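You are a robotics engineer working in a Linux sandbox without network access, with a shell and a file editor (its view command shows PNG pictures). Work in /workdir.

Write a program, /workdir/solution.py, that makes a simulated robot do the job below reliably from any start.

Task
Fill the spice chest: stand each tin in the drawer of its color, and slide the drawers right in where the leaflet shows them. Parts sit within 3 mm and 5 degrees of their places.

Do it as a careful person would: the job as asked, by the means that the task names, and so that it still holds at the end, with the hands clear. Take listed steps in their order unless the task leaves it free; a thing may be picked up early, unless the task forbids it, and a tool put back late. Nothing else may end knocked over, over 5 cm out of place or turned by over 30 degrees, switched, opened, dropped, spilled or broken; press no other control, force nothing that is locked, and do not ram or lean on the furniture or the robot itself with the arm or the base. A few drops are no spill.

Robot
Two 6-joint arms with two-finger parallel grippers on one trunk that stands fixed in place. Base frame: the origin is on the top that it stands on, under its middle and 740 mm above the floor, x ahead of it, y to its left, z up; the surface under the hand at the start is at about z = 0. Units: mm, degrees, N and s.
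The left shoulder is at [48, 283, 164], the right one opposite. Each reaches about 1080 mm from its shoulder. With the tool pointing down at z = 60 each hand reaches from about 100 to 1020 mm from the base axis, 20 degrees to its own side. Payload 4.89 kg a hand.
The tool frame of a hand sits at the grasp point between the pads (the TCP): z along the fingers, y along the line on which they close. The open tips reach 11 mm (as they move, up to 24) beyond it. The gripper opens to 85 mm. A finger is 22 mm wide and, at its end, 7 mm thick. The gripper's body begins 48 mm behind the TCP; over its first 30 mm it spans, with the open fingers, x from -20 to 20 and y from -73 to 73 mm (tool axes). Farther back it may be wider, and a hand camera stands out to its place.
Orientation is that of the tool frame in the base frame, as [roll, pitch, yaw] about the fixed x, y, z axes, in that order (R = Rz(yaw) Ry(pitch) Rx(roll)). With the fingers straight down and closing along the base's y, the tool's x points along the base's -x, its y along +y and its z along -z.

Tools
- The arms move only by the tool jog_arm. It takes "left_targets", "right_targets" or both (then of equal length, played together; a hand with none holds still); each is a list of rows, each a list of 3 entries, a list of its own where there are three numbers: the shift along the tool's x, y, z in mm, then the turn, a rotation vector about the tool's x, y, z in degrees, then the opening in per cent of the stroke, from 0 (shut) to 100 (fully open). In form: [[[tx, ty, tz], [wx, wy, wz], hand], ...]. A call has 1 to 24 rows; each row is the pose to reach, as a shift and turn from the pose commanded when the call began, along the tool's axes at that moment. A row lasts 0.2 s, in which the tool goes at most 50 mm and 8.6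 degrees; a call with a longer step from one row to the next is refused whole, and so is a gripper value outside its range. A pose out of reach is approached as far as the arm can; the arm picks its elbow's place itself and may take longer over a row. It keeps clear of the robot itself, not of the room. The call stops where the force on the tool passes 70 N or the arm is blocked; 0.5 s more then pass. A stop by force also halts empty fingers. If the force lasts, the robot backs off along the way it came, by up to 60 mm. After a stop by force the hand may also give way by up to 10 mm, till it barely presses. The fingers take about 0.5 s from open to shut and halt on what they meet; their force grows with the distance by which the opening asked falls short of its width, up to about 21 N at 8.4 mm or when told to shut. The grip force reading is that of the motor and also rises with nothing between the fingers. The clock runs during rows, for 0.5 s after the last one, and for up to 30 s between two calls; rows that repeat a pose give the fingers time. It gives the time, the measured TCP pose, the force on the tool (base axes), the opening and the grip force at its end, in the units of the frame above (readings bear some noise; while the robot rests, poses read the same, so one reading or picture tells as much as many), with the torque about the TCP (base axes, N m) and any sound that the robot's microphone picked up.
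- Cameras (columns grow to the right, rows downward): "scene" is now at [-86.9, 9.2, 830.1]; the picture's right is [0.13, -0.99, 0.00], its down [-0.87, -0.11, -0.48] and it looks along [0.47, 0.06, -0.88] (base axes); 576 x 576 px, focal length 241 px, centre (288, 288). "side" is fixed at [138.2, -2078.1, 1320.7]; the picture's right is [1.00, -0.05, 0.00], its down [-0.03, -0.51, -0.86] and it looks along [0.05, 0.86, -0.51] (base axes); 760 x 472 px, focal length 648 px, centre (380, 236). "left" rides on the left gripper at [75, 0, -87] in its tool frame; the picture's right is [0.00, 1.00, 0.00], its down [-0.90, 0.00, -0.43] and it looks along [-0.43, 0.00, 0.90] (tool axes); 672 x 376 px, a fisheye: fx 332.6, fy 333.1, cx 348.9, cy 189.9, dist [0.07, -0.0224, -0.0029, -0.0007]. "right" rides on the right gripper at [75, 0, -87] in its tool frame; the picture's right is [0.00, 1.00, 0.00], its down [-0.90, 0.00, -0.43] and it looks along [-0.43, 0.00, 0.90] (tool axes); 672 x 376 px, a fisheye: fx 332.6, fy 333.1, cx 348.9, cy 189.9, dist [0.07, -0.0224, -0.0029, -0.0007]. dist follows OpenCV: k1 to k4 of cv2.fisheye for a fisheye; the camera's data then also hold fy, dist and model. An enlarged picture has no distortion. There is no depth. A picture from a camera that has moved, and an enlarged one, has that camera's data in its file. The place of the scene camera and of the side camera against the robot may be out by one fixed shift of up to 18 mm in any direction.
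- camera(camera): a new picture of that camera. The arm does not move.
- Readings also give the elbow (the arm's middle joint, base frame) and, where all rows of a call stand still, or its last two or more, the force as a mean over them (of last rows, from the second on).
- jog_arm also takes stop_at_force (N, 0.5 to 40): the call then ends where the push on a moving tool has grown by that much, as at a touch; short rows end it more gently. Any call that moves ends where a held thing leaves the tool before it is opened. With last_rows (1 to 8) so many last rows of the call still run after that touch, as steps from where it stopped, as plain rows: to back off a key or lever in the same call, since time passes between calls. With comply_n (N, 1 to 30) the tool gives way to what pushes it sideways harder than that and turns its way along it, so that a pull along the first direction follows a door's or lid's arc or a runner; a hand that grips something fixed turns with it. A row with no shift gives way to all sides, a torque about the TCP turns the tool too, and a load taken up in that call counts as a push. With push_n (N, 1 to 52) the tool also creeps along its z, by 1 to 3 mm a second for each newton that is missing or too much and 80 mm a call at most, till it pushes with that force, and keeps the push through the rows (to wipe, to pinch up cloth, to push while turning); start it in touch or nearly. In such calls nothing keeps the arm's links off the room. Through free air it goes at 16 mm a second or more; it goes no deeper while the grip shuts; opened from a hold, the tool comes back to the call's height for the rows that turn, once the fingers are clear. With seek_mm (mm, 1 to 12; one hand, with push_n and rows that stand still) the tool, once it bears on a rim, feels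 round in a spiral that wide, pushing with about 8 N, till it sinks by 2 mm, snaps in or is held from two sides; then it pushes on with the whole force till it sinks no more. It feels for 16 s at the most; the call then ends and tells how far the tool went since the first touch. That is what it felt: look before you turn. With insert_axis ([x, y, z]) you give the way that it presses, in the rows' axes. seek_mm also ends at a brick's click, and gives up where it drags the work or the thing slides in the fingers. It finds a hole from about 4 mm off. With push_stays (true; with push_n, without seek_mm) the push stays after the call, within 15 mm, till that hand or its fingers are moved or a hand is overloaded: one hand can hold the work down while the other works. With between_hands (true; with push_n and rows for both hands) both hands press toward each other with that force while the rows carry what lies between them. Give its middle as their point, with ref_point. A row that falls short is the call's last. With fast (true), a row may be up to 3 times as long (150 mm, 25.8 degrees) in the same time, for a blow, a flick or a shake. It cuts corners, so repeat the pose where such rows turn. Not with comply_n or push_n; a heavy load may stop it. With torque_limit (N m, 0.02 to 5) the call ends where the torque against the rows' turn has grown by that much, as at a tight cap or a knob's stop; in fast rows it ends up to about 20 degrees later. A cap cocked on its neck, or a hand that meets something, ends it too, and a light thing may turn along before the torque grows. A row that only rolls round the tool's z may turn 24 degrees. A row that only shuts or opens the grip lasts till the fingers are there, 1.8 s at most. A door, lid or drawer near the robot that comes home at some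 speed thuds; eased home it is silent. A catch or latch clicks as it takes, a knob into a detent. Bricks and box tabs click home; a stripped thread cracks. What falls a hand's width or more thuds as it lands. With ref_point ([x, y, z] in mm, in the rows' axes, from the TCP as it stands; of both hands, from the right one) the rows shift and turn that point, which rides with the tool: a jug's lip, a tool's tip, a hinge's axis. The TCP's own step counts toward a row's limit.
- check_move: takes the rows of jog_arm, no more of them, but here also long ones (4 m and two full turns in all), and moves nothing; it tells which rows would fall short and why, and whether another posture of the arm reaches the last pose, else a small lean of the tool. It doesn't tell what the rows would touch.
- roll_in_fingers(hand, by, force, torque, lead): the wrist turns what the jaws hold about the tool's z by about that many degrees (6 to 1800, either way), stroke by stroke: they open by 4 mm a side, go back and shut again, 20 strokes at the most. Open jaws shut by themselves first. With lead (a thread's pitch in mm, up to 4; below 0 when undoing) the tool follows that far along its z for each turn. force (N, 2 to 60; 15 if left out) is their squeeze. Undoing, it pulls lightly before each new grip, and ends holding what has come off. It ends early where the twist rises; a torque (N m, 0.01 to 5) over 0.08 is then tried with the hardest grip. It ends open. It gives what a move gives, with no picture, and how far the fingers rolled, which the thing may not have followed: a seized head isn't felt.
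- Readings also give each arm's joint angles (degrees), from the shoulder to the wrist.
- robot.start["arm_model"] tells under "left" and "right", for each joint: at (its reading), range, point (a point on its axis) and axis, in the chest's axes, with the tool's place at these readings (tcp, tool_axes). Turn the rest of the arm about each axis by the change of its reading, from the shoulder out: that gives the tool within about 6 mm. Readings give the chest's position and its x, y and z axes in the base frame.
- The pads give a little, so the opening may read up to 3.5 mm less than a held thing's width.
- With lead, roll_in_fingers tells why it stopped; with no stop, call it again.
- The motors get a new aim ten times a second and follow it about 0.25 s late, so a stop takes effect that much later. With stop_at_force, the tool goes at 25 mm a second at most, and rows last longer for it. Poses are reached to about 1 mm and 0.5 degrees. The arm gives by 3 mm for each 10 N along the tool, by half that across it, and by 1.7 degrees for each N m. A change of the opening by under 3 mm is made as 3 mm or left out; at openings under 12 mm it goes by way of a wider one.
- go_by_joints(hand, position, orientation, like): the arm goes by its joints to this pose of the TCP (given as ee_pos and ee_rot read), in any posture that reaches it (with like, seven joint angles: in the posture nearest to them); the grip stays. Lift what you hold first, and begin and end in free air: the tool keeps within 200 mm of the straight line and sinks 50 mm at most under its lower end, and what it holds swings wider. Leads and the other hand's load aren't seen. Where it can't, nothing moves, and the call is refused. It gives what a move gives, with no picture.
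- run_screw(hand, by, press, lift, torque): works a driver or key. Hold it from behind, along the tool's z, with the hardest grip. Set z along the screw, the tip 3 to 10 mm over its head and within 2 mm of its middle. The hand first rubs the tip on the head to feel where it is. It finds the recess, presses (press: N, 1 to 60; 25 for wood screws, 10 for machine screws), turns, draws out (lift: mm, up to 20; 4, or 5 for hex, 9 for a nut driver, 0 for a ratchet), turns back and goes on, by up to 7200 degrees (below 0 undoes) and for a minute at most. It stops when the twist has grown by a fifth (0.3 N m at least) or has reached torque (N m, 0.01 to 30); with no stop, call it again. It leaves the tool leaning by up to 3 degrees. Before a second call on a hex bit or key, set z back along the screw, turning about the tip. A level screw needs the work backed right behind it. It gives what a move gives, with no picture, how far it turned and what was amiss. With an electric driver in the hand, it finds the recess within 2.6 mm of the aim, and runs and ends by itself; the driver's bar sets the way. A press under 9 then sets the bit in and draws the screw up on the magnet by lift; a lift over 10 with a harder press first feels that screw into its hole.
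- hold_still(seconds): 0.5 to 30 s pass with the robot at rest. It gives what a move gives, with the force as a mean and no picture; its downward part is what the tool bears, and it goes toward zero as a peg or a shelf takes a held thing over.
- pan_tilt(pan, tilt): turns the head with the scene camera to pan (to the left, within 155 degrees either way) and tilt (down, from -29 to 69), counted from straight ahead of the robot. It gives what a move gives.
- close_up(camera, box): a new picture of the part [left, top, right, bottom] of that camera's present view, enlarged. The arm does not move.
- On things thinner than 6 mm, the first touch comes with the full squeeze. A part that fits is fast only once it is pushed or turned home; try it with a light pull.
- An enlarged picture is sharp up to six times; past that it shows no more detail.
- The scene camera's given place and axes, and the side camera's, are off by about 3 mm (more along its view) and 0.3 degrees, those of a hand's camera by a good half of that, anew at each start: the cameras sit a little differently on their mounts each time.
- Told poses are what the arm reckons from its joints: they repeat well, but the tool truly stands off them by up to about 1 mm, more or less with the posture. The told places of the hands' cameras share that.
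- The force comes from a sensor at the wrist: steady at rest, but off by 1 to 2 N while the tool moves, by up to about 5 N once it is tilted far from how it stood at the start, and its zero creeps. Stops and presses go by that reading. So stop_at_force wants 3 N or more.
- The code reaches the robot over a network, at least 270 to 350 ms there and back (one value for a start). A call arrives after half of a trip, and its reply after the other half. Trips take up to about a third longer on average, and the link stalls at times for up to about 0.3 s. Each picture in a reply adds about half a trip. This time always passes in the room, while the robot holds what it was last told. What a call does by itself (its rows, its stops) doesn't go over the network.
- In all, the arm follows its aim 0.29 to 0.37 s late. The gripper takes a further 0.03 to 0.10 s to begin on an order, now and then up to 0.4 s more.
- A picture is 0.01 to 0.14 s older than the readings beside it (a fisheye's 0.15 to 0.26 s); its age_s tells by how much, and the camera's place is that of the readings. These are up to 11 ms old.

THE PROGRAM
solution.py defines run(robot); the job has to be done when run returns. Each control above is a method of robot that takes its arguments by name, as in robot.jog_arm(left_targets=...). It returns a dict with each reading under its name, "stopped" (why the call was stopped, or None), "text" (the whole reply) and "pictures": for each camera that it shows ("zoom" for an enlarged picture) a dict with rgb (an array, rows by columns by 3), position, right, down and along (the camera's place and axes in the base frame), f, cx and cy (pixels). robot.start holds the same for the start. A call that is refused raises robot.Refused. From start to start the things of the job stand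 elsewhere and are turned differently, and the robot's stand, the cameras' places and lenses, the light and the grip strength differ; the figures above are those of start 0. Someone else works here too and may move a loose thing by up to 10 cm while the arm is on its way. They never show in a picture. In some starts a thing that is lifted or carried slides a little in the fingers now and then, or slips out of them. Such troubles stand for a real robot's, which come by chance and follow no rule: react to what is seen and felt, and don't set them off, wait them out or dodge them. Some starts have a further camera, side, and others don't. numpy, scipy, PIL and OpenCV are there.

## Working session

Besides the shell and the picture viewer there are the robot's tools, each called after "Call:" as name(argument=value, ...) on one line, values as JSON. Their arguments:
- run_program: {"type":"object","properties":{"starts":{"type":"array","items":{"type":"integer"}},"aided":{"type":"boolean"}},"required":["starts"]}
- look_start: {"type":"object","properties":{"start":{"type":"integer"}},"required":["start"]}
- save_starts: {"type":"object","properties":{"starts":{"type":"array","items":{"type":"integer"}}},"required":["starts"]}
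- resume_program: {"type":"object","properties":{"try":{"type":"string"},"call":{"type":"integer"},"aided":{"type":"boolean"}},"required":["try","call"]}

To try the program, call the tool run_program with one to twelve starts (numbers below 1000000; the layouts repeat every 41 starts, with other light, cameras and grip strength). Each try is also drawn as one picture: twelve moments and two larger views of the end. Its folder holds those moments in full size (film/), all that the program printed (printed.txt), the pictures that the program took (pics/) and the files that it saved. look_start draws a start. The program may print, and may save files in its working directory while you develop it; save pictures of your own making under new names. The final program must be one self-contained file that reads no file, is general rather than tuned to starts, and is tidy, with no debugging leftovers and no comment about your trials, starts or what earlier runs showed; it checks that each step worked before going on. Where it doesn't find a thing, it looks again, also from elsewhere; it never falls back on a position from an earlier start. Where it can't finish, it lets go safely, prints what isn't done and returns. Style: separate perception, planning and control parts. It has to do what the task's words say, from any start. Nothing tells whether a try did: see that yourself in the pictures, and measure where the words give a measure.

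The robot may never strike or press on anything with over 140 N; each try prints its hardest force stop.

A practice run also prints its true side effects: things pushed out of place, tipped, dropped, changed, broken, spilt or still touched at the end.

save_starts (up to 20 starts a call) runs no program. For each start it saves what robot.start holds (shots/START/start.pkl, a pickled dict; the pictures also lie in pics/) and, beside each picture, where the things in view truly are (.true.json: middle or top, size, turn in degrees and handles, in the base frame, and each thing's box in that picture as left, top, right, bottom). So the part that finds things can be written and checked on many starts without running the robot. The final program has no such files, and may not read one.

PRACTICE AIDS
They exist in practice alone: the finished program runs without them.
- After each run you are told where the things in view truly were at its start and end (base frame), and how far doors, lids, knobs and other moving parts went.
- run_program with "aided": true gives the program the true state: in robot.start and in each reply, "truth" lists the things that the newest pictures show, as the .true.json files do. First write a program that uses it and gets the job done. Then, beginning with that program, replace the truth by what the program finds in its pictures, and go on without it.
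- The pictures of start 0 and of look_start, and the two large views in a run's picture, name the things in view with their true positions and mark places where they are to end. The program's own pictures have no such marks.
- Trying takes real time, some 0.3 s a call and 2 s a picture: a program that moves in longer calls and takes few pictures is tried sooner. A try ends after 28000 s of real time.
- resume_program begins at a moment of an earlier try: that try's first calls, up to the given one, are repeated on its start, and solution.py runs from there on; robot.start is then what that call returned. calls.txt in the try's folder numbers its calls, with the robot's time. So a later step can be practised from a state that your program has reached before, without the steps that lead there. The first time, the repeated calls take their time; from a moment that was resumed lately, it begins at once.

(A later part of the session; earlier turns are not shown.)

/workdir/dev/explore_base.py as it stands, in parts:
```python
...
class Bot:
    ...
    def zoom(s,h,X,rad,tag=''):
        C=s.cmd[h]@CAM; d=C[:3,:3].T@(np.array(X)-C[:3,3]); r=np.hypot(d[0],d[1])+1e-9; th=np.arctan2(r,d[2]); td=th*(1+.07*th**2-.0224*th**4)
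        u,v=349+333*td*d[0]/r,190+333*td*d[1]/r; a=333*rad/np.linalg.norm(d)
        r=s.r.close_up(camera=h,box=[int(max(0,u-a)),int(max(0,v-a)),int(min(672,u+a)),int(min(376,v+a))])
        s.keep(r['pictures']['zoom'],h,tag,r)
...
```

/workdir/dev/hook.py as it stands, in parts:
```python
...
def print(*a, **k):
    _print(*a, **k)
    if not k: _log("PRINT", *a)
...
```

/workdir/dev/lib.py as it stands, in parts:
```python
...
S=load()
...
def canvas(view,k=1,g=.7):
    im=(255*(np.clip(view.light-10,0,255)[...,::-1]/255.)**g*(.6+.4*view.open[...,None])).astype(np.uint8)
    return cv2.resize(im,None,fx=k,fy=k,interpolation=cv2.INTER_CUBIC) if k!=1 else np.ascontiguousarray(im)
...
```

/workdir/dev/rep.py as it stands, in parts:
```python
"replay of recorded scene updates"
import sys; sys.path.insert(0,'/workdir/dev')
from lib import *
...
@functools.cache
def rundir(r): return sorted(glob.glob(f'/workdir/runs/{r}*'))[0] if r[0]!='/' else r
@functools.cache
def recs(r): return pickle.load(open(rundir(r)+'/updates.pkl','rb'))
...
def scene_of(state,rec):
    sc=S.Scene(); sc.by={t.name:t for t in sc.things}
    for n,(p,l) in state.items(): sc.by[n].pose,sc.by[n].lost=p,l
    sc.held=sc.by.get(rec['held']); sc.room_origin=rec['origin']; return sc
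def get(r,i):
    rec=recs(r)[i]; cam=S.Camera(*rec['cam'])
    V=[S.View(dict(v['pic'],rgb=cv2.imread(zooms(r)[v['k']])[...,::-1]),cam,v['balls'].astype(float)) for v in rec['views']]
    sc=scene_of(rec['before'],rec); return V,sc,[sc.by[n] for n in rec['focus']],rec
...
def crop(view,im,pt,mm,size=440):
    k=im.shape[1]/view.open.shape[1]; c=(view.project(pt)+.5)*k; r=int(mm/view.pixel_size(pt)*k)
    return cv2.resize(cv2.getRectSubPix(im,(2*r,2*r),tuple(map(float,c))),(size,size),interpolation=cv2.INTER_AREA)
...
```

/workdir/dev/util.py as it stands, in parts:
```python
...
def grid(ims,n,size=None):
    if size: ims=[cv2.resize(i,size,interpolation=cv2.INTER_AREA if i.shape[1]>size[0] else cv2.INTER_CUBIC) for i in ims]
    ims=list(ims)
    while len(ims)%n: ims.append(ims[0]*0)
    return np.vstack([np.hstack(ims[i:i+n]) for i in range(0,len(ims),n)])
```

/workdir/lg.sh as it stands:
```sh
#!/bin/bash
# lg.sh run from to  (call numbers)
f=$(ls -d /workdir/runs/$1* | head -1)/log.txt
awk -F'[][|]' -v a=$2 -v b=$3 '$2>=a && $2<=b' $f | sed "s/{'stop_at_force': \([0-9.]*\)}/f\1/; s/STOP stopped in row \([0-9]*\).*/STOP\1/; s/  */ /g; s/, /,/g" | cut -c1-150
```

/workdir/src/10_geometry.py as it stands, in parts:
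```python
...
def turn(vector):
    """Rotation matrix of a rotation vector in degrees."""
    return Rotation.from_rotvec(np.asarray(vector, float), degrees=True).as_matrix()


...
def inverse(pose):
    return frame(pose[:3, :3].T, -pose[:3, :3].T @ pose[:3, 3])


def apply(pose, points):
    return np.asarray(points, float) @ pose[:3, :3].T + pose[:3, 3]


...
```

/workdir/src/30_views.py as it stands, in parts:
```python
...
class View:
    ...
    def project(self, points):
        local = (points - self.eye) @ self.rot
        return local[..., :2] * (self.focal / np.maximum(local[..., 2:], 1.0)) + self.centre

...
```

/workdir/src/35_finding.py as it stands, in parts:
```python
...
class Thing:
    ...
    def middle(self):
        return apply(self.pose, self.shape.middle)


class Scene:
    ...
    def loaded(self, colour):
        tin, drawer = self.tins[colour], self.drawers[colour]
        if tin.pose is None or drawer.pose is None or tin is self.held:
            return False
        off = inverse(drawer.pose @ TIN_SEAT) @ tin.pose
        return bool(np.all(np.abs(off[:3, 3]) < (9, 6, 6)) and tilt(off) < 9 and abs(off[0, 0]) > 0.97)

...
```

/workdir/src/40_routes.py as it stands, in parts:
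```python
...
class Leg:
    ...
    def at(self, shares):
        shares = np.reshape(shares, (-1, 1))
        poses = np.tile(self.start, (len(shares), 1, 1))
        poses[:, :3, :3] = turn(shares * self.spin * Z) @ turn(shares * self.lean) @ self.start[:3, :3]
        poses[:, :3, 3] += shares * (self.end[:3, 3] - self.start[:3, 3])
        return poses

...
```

```bash
cd /workdir && cat > dev/seat.py <<'E'
"true offset of each tin in its drawer over time (mm from centre along, across; deg)"
import sys; sys.path.insert(0,'/workdir/dev')
from rep import *
for r in sys.argv[1:]:
  for d in sorted(glob.glob(f'/workdir/runs/{r}*')):
    print(d.split('/')[-1])
    for c in S.LEAFLET:
        out=[]
        for i,rec in enumerate(recs(d)):
            t,w=rec['truth'].get(c+' tin'),rec['truth'].get(c+' drawer')
            if t and w and np.linalg.norm(np.subtract(t['centre'],w['centre']))<16:
                o=S.turn(-(w['yaw']+90)*S.Z)@np.subtract(t['centre'],w['centre'])
                p=rec['after'][c+' drawer'][0],rec['after'][c+' tin'][0]
                e=(S.inverse(p[0]@S.TIN_SEAT)@p[1])[0,3] if p[0] is not None and p[1] is not None else np.nan
                s=f"{o[0]-9.5:.1f}({e:.1f})"+('h' if rec['held']==c+' drawer' else '')
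                if not out or out[-1][1]!=s: out.append((i,s))
        print('  ',c,' '.join(f'#{i}:{s}' for i,s in out[:9]))
E
python3 dev/seat.py 012; grep -h "SOUND\|PRINT" runs/012*/log.txt | cut -c1-150 | head; ./lg.sh 012_start7 11 70
```

```text
012_start0
   red #4:-1.5(-0.1) #6:-1.5(-0.9) #7:-1.5(-0.9)h #9:-1.5(-0.2)
   yellow #14:-0.3(-0.1) #16:-0.3(-0.6) #17:0.5(-0.6)h #18:-0.5(-0.6)h #19:0.5(0.8) #20:-0.5(0.8)
   blue #29:0.5(0.2) #31:0.5(0.6) #32:1.5(0.6)h #34:0.5(0.5)
   green #43:1.5(2.6) #45:1.5(1.3) #46:1.5(1.3)h #47:0.5(1.3)h #48:1.5(1.5) #49:0.5(1.5)
   cream #57:0.5(1.2) #59:0.5(1.3) #60:1.5(1.3)h #61:0.5(1.3)h #62:0.5(-1.4)
012_start19
   red #4:-0.0(0.2) #6:-0.0(-0.1) #7:-0.5(-0.1)h #9:-0.5(-0.6) #58:-1.5(-0.6)
   yellow #14:0.8(-0.2) #16:0.8(0.1) #17:1.5(0.1)h #18:0.5(0.1)h #19:0.5(0.2) #44:-0.5(0.2)
   blue #24:0.5(1.1) #26:0.5(0.5) #27:1.5(0.5)h #28:0.5(0.5)h #29:1.5(0.4) #30:0.5(0.4)
   green #38:0.5(-0.6) #40:0.5(-0.7) #41:0.5(-0.7)h #42:-0.5(-0.7)h #43:0.5(1.3) #44:-1.5(1.3) #46:-0.5(1.3) #57:-1.5(1.3)
   cream #52:0.5(0.9) #54:0.5(-0.5) #55:0.5(-0.5)h #57:0.5(-0.5) #58:-0.5(-0.5)
012_start7
   red #8:-1.5(-0.6) #10:-1.5(-1.3) #11:-1.5(-1.3)h #12:-0.5(-1.3)h #13:-1.5(-1.3) #14:-2.5(-1.3)
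   yellow #22:-0.5(-1.1) #24:-0.5(-0.2) #25:-0.5(-0.2)h #27:-0.5(0.4) #28:-1.5(0.4)
   blue #32:0.5(0.7) #35:0.5(0.4) #36:1.5(0.4)h #37:0.5(0.4)h #38:1.5(1.4) #39:-0.5(1.4)
   green #43:0.5(0.8) #45:0.5(1.1) #46:0.5(1.1)h #48:1.5(1.7) #49:0.5(1.7)
   cream #53:0.8(1.4) #55:0.8(-0.5) #56:0.5(-0.5)h #58:1.5(-1.4) #59:0.5(-1.4)
[316|673] PRINT All five drawers are filled and in.
[294|643] PRINT All five drawers are filled and in.
[298|628] PRINT All five drawers are filled and in.
[11|20] LOOK #0 8.5s held=None
[11|20] chest q-1.00 [359.0,50.0,107.0] err [0.1,0.3,0.0] yaw -0.2 tilt 0.0/0
[11|20] red drawer q-1.00 [155.0,-139.0,42.0] err [0.3,0.7,-0.5] yaw 0.2 tilt 0.0/0
[11|20] yellow drawer q-1.00 [108.0,278.0,37.0] err [-0.3,0.4,0.4] yaw -0.4 tilt 22.2/22
[11|20] blue drawer q-1.00 [195.0,-239.0,43.0] err [-0.8,0.9,-0.5] yaw 0.0 tilt 0.0/0
[11|20] green drawer q-1.00 [195.0,-39.0,43.0] err [-0.7,0.9,-0.5] yaw 0.0 tilt 0.0/0
[11|20] cream drawer q-1.00 [95.0,140.0,28.0] err [-0.0,0.6,-0.5] yaw -0.2 tilt 0.0/0
[11|20] red tin q-1.00 [301.0,353.0,36.0] err [0.4,0.6,0.0] yaw 0.3 tilt 0.0/0
[11|20] yellow tin q-1.00 [363.0,-213.0,36.0] err [-0.4,0.7,0.0] yaw -0.0 tilt 0.0/0
[11|20] blue tin q-1.00 [229.0,226.0,36.0] err [0.4,0.6,-0.0] yaw -0.2 tilt 0.0/0
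[11|20] green tin q-1.00 [209.0,331.0,36.0] err [0.4,0.7,-0.0] yaw -0.4 tilt 0.0/0
[11|20] cream tin q-1.00 [321.0,-124.0,36.0] err [-0.4,0.7,-0.0] yaw -0.6 tilt 0.0/0
[11|20] MOVE red drawer right -> [179.0,71.0,14.0] w49.8 c0 lean 0
[12|32] jog r 2 [214.9,330.1,352.6] err [0.3,0.0,0.1] 0.0 op 68.0 F [-0.2,-0.2,0.0] 
[13|36] jog r 14 [155.6,-137.9,106.8] err [-0.1,-0.1,-1.5] 0.3 op 68.0 F [0.0,0.1,0.3] 
[14|36] LOOK #1 0.1s held=None
[14|36] red drawer q0.92 [155.0,-141.0,42.0] d [0.2,-1.3,0.0] 0.3 err [0.5,-0.6,-0.5] yaw 0.5 tilt 0.0/0
[15|38] jog r 1 [155.8,-138.8,99.0] err [-0.1,0.3,0.7] 0.1 op 68.0 F [-0.3,-0.2,0.7] 
[16|42] jog r 17 [155.9,-139.3,38.7] err [0.0,-0.2,0.4] 0.1 op 68.0 F [-0.2,-0.1,0.3] f6 
[17|44] jog r 2 [156.1,-139.1,38.9] err [0.2,0.2,0.2] 0.4 op 50.0 F [-0.2,-0.7,3.3] 
[18|46] jog r 6 [155.7,-139.3,113.7] err [-0.2,-0.2,-0.6] 0.4 op 50.0 F [-0.9,-0.2,-0.5] 
[19|50] jog r 12 [202.7,70.1,114.0] err [0.5,-0.6,-0.3] 0.2 op 50.0 F [-0.8,-0.8,-0.5] 
[20|50] LOOK #2 0.1s held=red drawer
[20|50] red drawer q0.92 [201.0,70.0,118.0] d [0.2,0.1,0.1] 0.5 err [-0.1,0.0,-0.1] yaw 0.2 tilt 0.5/1
[21|52] jog r 3 [201.8,70.8,95.2] err [-0.2,0.2,0.0] 0.2 op 50.0 F [-0.1,0.0,0.4] 
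[22|55] jog r 11 [202.0,70.3,50.0] err [0.0,-0.3,-0.2] 0.3 op 50.0 F [-0.1,-0.2,0.2] f6 
[23|55] LOOK #3 0.0s held=red drawer
[23|55] red drawer q0.92 [201.0,70.0,54.0] d [0.0,0.0,-0.1] 0.1 err [-0.4,0.3,0.1] yaw -0.2 tilt 0.3/1
[24|57] jog r 1 [202.1,71.3,50.0] err [0.1,0.7,-0.2] 0.2 op 50.0 F [-0.5,-0.3,0.5] 
[25|60] jog r 9 [202.1,70.8,38.7] err [0.1,0.2,4.5] 0.4 op 50.0 F [-0.5,0.0,1.2] f4 STOP8
[26|61] jog r 2 [202.1,70.7,38.7] err [0.0,-0.1,0.0] 0.1 op 67.5 F [-0.6,-0.4,0.8] 
[27|63] jog r 5 [202.2,70.1,108.4] err [-0.5,-0.1,-0.3] 0.0 op 67.5 F [-0.1,-0.1,-0.6] 
[28|63] LOOK #4 0.1s held=None
[28|63] red drawer q0.92 [201.0,71.0,43.0] d [0.1,-0.3,-0.4] 0.3 err [-0.1,-0.4,-0.5] yaw 0.3 tilt 0.0/0
[28|63] MOVE red tin right -> red drawer w38.0 c1 lean 0
[29|66] jog r 2 [202.3,69.9,109.1] err [0.1,-0.2,0.7] 0.0 op 55.6 F [-0.2,0.0,-0.7] 
[30|68] jog r 9 [302.0,352.4,130.2] err [0.6,-0.2,-1.0] 0.4 op 55.6 F [-0.4,-0.6,0.3] 
[31|68] LOOK #5 0.2s held=None
[31|68] red tin q0.86 [301.0,352.0,36.0] d [-0.5,-0.8,-0.0] 0.3 err [-0.1,-0.2,0.0] yaw -0.0 tilt 0.0/0
[32|70] jog r 2 [301.3,352.3,121.7] err [0.4,0.5,0.5] 0.2 op 55.6 F [-0.5,0.0,0.3] 
[33|75] jog r 17 [301.3,351.6,61.2] err [0.4,-0.2,0.0] 0.2 op 55.6 F [-0.3,-0.2,0.6] f6 
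[34|77] jog r 2 [300.9,351.5,61.4] err [-0.4,-0.1,0.2] 0.3 op 38.1 F [-0.3,-0.4,0.5] 
[35|79] jog r 6 [300.8,351.4,136.9] err [-0.1,-0.4,-0.3] 0.1 op 38.1 F [-0.2,-0.3,-1.0] 
[36|83] jog r 12 [246.3,71.3,155.2] err [0.8,0.5,-0.9] 0.1 op 38.1 F [-0.5,-0.1,-0.6] 
[37|83] LOOK #6 0.8s held=red tin
[37|83] red drawer q0.85 [201.0,71.0,43.0] d [-0.1,0.3,0.0] 0.1 err [-0.2,-0.1,-0.5] yaw 0.4 tilt 0.0/0
[37|83] red tin q0.84 [247.0,71.0,130.0] d [0.6,0.2,0.0] 1.0 err [-0.2,0.4,0.1] yaw 0.3 tilt 0.9/0
[38|86] jog r 4 [209.5,70.3,139.0] err [0.2,-0.5,1.1] 0.4 op 38.1 F [-0.1,-0.5,-0.7] 
[39|89] jog r 12 [208.7,71.1,92.7] err [-0.6,0.3,-0.2] 0.1 op 38.1 F [-0.4,-0.4,-0.3] f6 
[40|89] LOOK #7 0.6s held=red tin
[40|89] red tin q0.86 [210.0,71.0,67.0] d [-0.1,0.0,-0.3] 0.7 err [0.8,0.2,0.3] yaw 0.3 tilt 0.6/1
[41|91] jog r 1 [209.8,70.2,93.5] err [0.7,-0.6,0.3] 0.4 op 38.1 F [-0.6,0.0,-0.6] 
[42|95] jog r 15 [208.9,71.5,66.0] err [-0.2,0.7,4.6] 0.3 op 38.1 F [-0.2,-0.3,1.0] f4 STOP14
[43|96] jog r 2 [208.9,71.5,65.9] err [0.0,0.0,-0.1] 0.0 op 55.9 F [-0.2,-0.4,0.4] 
[44|98] jog r 5 [206.9,71.2,136.1] err [0.2,-0.0,0.2] 0.1 op 55.9 F [-0.4,-0.4,-0.1] 
[45|98] LOOK #8 0.1s held=None
[45|98] red drawer q0.93 [201.0,71.0,43.0] d [-0.2,-0.3,-0.0] 0.0 err [-0.5,-0.4,-0.5] yaw 0.4 tilt 0.0/0
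[45|98] red tin q0.81 [210.0,71.0,40.0] d [-0.7,-0.3,-0.6] 0.3 err [0.5,0.5,0.0] yaw -0.6 tilt 0.0/0
[45|98] MOVE red drawer right -> chest w49.8 c0 lean 0
[46|101] jog r 2 [206.9,71.1,135.8] err [0.0,-0.1,-0.3] 0.1 op 84.8 F [-0.4,-0.4,-0.2] 
[47|103] jog r 5 [294.5,113.5,157.0] err [0.2,-0.5,-0.0] 0.3 op 84.8 F [-0.5,-0.3,0.1] 
[48|103] LOOK #9 0.4s held=None
[48|103] chest q0.81 [359.0,50.0,107.0] d [0.1,-0.5,0.0] 0.1 err [0.2,-0.2,0.0] yaw -0.2 tilt 0.0/0
[49|105] jog r 2 [294.4,113.5,157.1] err [-0.1,0.0,0.1] 0.1 op 68.0 F [-0.5,-0.4,-0.2] 
[50|107] jog r 5 [202.0,70.5,108.4] err [-0.1,-0.1,0.1] 0.2 op 68.0 F [0.1,0.0,0.1] 
[51|107] LOOK #10 0.1s held=None
[51|107] red drawer q0.93 [201.0,71.0,43.0] d [0.2,0.3,-0.0] 0.1 err [-0.3,-0.1,-0.5] yaw 0.3 tilt 0.0/0
[51|107] red tin q0.92 [209.0,72.0,40.0] d [-0.5,0.2,-0.0] 0.1 err [0.0,0.7,0.0] yaw -0.7 tilt 0.0/0
[52|109] jog r 2 [202.0,71.5,98.6] err [-0.3,0.6,0.3] 0.2 op 68.0 F [-0.5,0.0,0.3] 
[53|114] jog r 17 [202.5,70.3,37.9] err [0.2,-0.6,-0.4] 0.5 op 68.0 F [-0.3,-0.1,0.6] f6 
[54|116] jog r 2 [202.4,70.2,38.2] err [-0.1,-0.1,0.3] 0.0 op 50.0 F [-0.5,-0.3,0.0] 
[55|118] jog r 6 [202.6,70.9,114.4] err [0.3,-0.0,0.1] 0.2 op 50.0 F [-0.3,-0.2,-1.3] 
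[56|120] jog r 5 [270.5,112.6,135.8] err [0.8,-1.0,-0.5] 0.4 op 50.0 F [-0.7,-0.3,-0.8] 
[57|120] LOOK #11 0.7s held=red drawer
[57|120] chest q0.90 [360.0,49.0,107.0] d [0.5,-0.3,-0.0] 0.0 err [0.7,-0.5,0.0] yaw -0.2 tilt 0.0/0
[57|120] red drawer q0.95 [269.0,112.0,140.0] d [-0.0,-0.1,0.1] 0.5 err [-0.2,-0.6,-0.1] yaw 0.4 tilt 0.3/0
[58|123] jog r 3 [269.5,113.6,117.9] err [-0.8,0.2,0.7] 0.3 op 50.0 F [-0.1,-0.1,-0.4] 
[59|126] jog r 11 [270.8,113.9,71.8] err [0.5,0.5,-0.4] 0.2 op 50.0 F [0.0,-0.5,-0.6] f6 
[60|126] LOOK #12 0.1s held=red drawer
[60|126] red drawer q0.95 [269.0,113.0,76.0] d [-0.0,-0.0,-0.0] 0.1 err [0.1,-0.6,-0.2] yaw -0.1 tilt 0.2/1
[61|128] jog r 1 [270.9,113.1,72.6] err [0.5,-0.3,0.3] 0.3 op 50.0 F [-0.1,-0.9,-0.3] 
[62|130] jog r 6 [270.1,113.2,66.1] err [-0.3,-0.2,3.8] 0.3 op 50.0 F [-0.1,0.5,0.7] f4 STOP6
[63|131] jog r 1 [270.1,112.9,67.2] err [-0.3,-0.5,-0.3] 0.5 op 50.0 F [-0.3,-0.1,-0.5] 
[64|134] jog r 13 [297.8,114.1,67.7] err [0.6,0.8,0.2] 0.5 op 50.0 F [-0.8,-0.4,-0.7] f6 
[65|136] jog r 3 [297.6,114.3,66.4] err [-0.2,0.2,0.7] 0.3 op 50.0 F [-0.6,-0.1,0.9] f4 
[66|138] jog r 2 [297.9,114.2,65.3] err [0.3,-0.1,-1.1] 0.0 op 59.7 F [-0.1,-0.3,0.2] 
[67|140] jog r 5 [297.3,113.8,135.8] err [-0.2,-0.5,0.5] 0.0 op 59.7 F [0.0,0.1,-0.4] 
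[68|140] LOOK #13 0.5s held=None
[68|140] chest q0.81 [360.0,50.0,107.0] d [-0.2,0.2,0.0] 0.1 err [0.5,-0.3,0.0] yaw -0.3 tilt 0.0/0
[68|140] red drawer q0.86 [296.0,114.0,71.0] d [-0.0,-0.2,-0.0] 0.0 err [-0.1,0.0,-0.4] yaw -0.1 tilt 0.3/0
[68|140] red tin q0.76 [304.0,114.0,68.0] d [-0.0,-0.8,0.0] 0.0 err [0.2,0.1,0.1] yaw -0.1 tilt 0.3/0
[68|140] MOVE push red drawer right
[69|142] jog r 2 [297.3,113.9,135.7] err [0.0,0.1,-0.1] 0.0 op 0.0 F [-0.2,0.0,-0.3] 
[70|144] jog r 4 [234.2,113.7,146.6] err [-0.1,-0.5,-0.0] 0.2 op 0.0 F [-0.1,0.0,0.4] 
```

View /workdir/runs/012_start7/film.png

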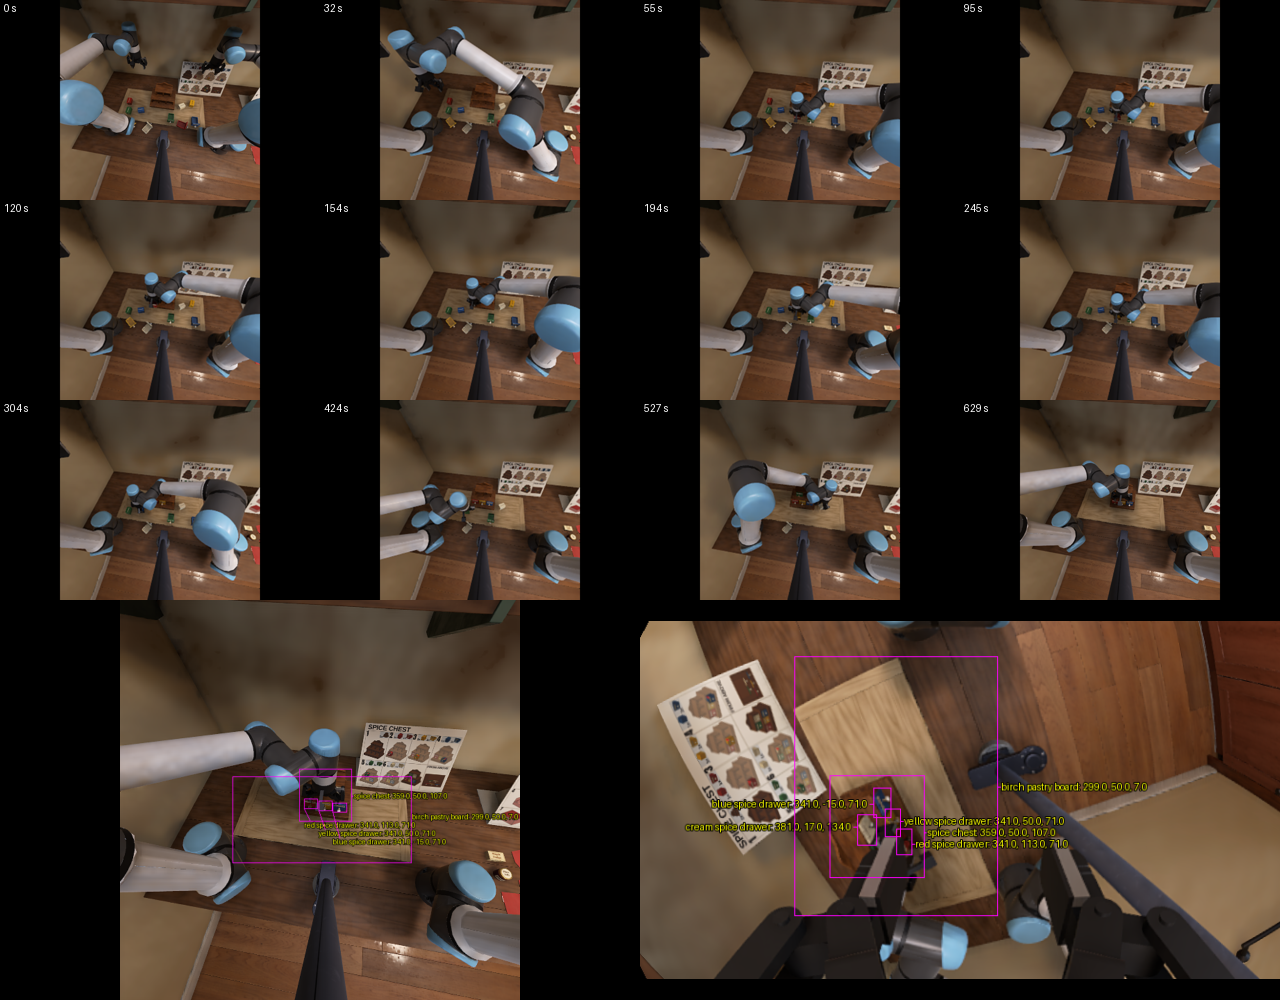

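```bash
cd /workdir && ls runs | head -30; ls runs/00[1-5]*/pics | head -60; ls pics | head
```

```text
002_start1
005_start1
006_start13
007_start9
008_start0
008_start12
008_start18
008_start20
008_start3
008_start30
008_start31
008_start34
008_start35
008_start37
008_start40
008_start7
009_start20
010_start19
011_start19
012_start0
012_start19
012_start7
runs/002_start1/pics:
000_left.json
000_left.png
000_right.json
000_right.png
000_scene.json
000_scene.png
000_side.json
000_side.png

runs/005_start1/pics:
000_left.json
000_left.png
000_right.json
000_right.png
000_scene.json
000_scene.png
000_side.json
000_side.png
001_zoom.json
001_zoom.png
002_zoom.json
002_zoom.png
003_zoom.json
003_zoom.png
004_zoom.json
004_zoom.png
005_right.json
005_right.png
006_zoom.json
006_zoom.png
a.png
b.png
```

```bash
cd /workdir && cat > /tmp/dv.py <<'E'
import sys; sys.path.insert(0,'/workdir/dev')
from rep import *
ims=[]
for d in sorted(glob.glob('/workdir/runs/012*')):
    for i,rec in enumerate(recs(d)):
        if rec['held'] is None and len(rec['focus'])==1 and 'drawer' in rec['focus'][0]:
            V,sc,f,_=get(d,i); sc=scene_of(rec['after'],rec); t=sc.by[rec['focus'][0]]
            e=S.apply(S.inverse(t.pose),V[0].eye); print(d[-7:],i,t.name,e)
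            if e[0]>40: ims.append(crop(V[0],canvas(V[0],2),t.middle,62,600))
cv2.imwrite('/tmp/o.png',grid(ims[:4],2))
E
python3 /tmp/dv.py
```

```text
_start0 22 blue drawer [-51.73   3.24 179.88]
_start0 25 blue drawer [-52.81   3.23 182.47]
_start0 36 green drawer [-51.8    2.71 179.5 ]
_start0 39 green drawer [-50.07   1.37 192.01]
_start0 50 cream drawer [-51.06   1.61 181.5 ]
_start0 53 cream drawer [-53.91   0.77 181.36]
start19 31 green drawer [-50.87   0.24 179.88]
start19 34 green drawer [-52.21   0.2  183.58]
start19 45 cream drawer [-49.98  -3.47 184.03]
start19 48 cream drawer [-55.7   -0.56 181.72]
_start7 1 red drawer [-51.36   0.27 178.51]
_start7 4 red drawer [-51.09  -2.31 180.26]
_start7 15 yellow drawer [-50.89  -0.94 183.32]
_start7 18 yellow drawer [-54.61  -2.5  184.45]Traceback (most recent call last):
  File "/tmp/dv.py", line 10, in <module>
    cv2.imwrite('/tmp/o.png',grid(ims[:4],2))
                             ~~~~^^^^^^^^^^^
  File "/workdir/dev/util.py", line 20, in grid
    return np.vstack([np.hstack(ims[i:i+n]) for i in range(0,len(ims),n)])
           ~~~~~~~~~^^^^^^^^^^^^^^^^^^^^^^^^^^^^^^^^^^^^^^^^^^^^^^^^^^^^^^
    return _nx.concatenate(arrs, 0, dtype=dtype, casting=casting)
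           ~~~~~~~~~~~~~~~^^^^^^^^^^^^^^^^^^^^^^^^^^^^^^^^^^^^^^^
ValueError: need at least one array to concatenate
```

```bash
cd /workdir && cat > /tmp/dv.py <<'E'
import sys; sys.path.insert(0,'/workdir/dev')
from rep import *
C=[]
for d in sorted(glob.glob('/workdir/runs/012*')):
    for i,rec in enumerate(recs(d)[:30]):
        V,sc,f,_=get(d,i); sc=scene_of(rec['after'],rec)
        for c,t in sc.drawers.items():
            if sc.loaded(c) or t is sc.held: continue
            for v in V:
                e=S.apply(S.inverse(t.pose),v.eye); px=v.project(t.middle)
                if e[0]>60 and 90<px[0]<v.open.shape[1]-90 and 90<px[1]<v.open.shape[0]-90 and v.at(v.open,t.middle[None])[0]>0: C.append((np.linalg.norm(e),d[-7:],i,c,e,crop(v,canvas(v,2),t.middle,56,440)))
C.sort(key=lambda x:x[0]); print([x[:5] for x in C[:6]])
cv2.imwrite('/tmp/o.png',grid([x[5] for x in C[:6]],3))
E
python3 /tmp/dv.py; python3 - <<'E'
import cv2,glob,numpy as np
fs=sorted(glob.glob('/workdir/runs/005_start1/pics/*zoom.png'))
ims=[cv2.resize(cv2.imread(f),(500,400)) for f in fs]; ims.append(ims[0]*0)
cv2.imwrite('/tmp/p.png',np.vstack([np.hstack(ims[:3]),np.hstack(ims[3:6])]))
E
```

```text
[(np.float64(197.29367328987493), '_start0', 28, 'blue', array([107.39,  -2.96, 165.48])), (np.float64(198.26115859467873), 'start19', 23, 'blue', array([106.86,   0.65, 166.99])), (np.float64(199.31265271420565), '_start0', 13, 'yellow', array([106.51,  -1.04, 168.46])), (np.float64(239.57098850826344), '_start0', 27, 'blue', array([ 71.7 ,  -1.78, 228.58])), (np.float64(240.23019045559948), 'start19', 22, 'blue', array([ 71.93,  -2.47, 229.19])), (np.float64(240.635963021778), '_start0', 12, 'yellow', array([ 72.76,  -1.75, 229.37]))]
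```

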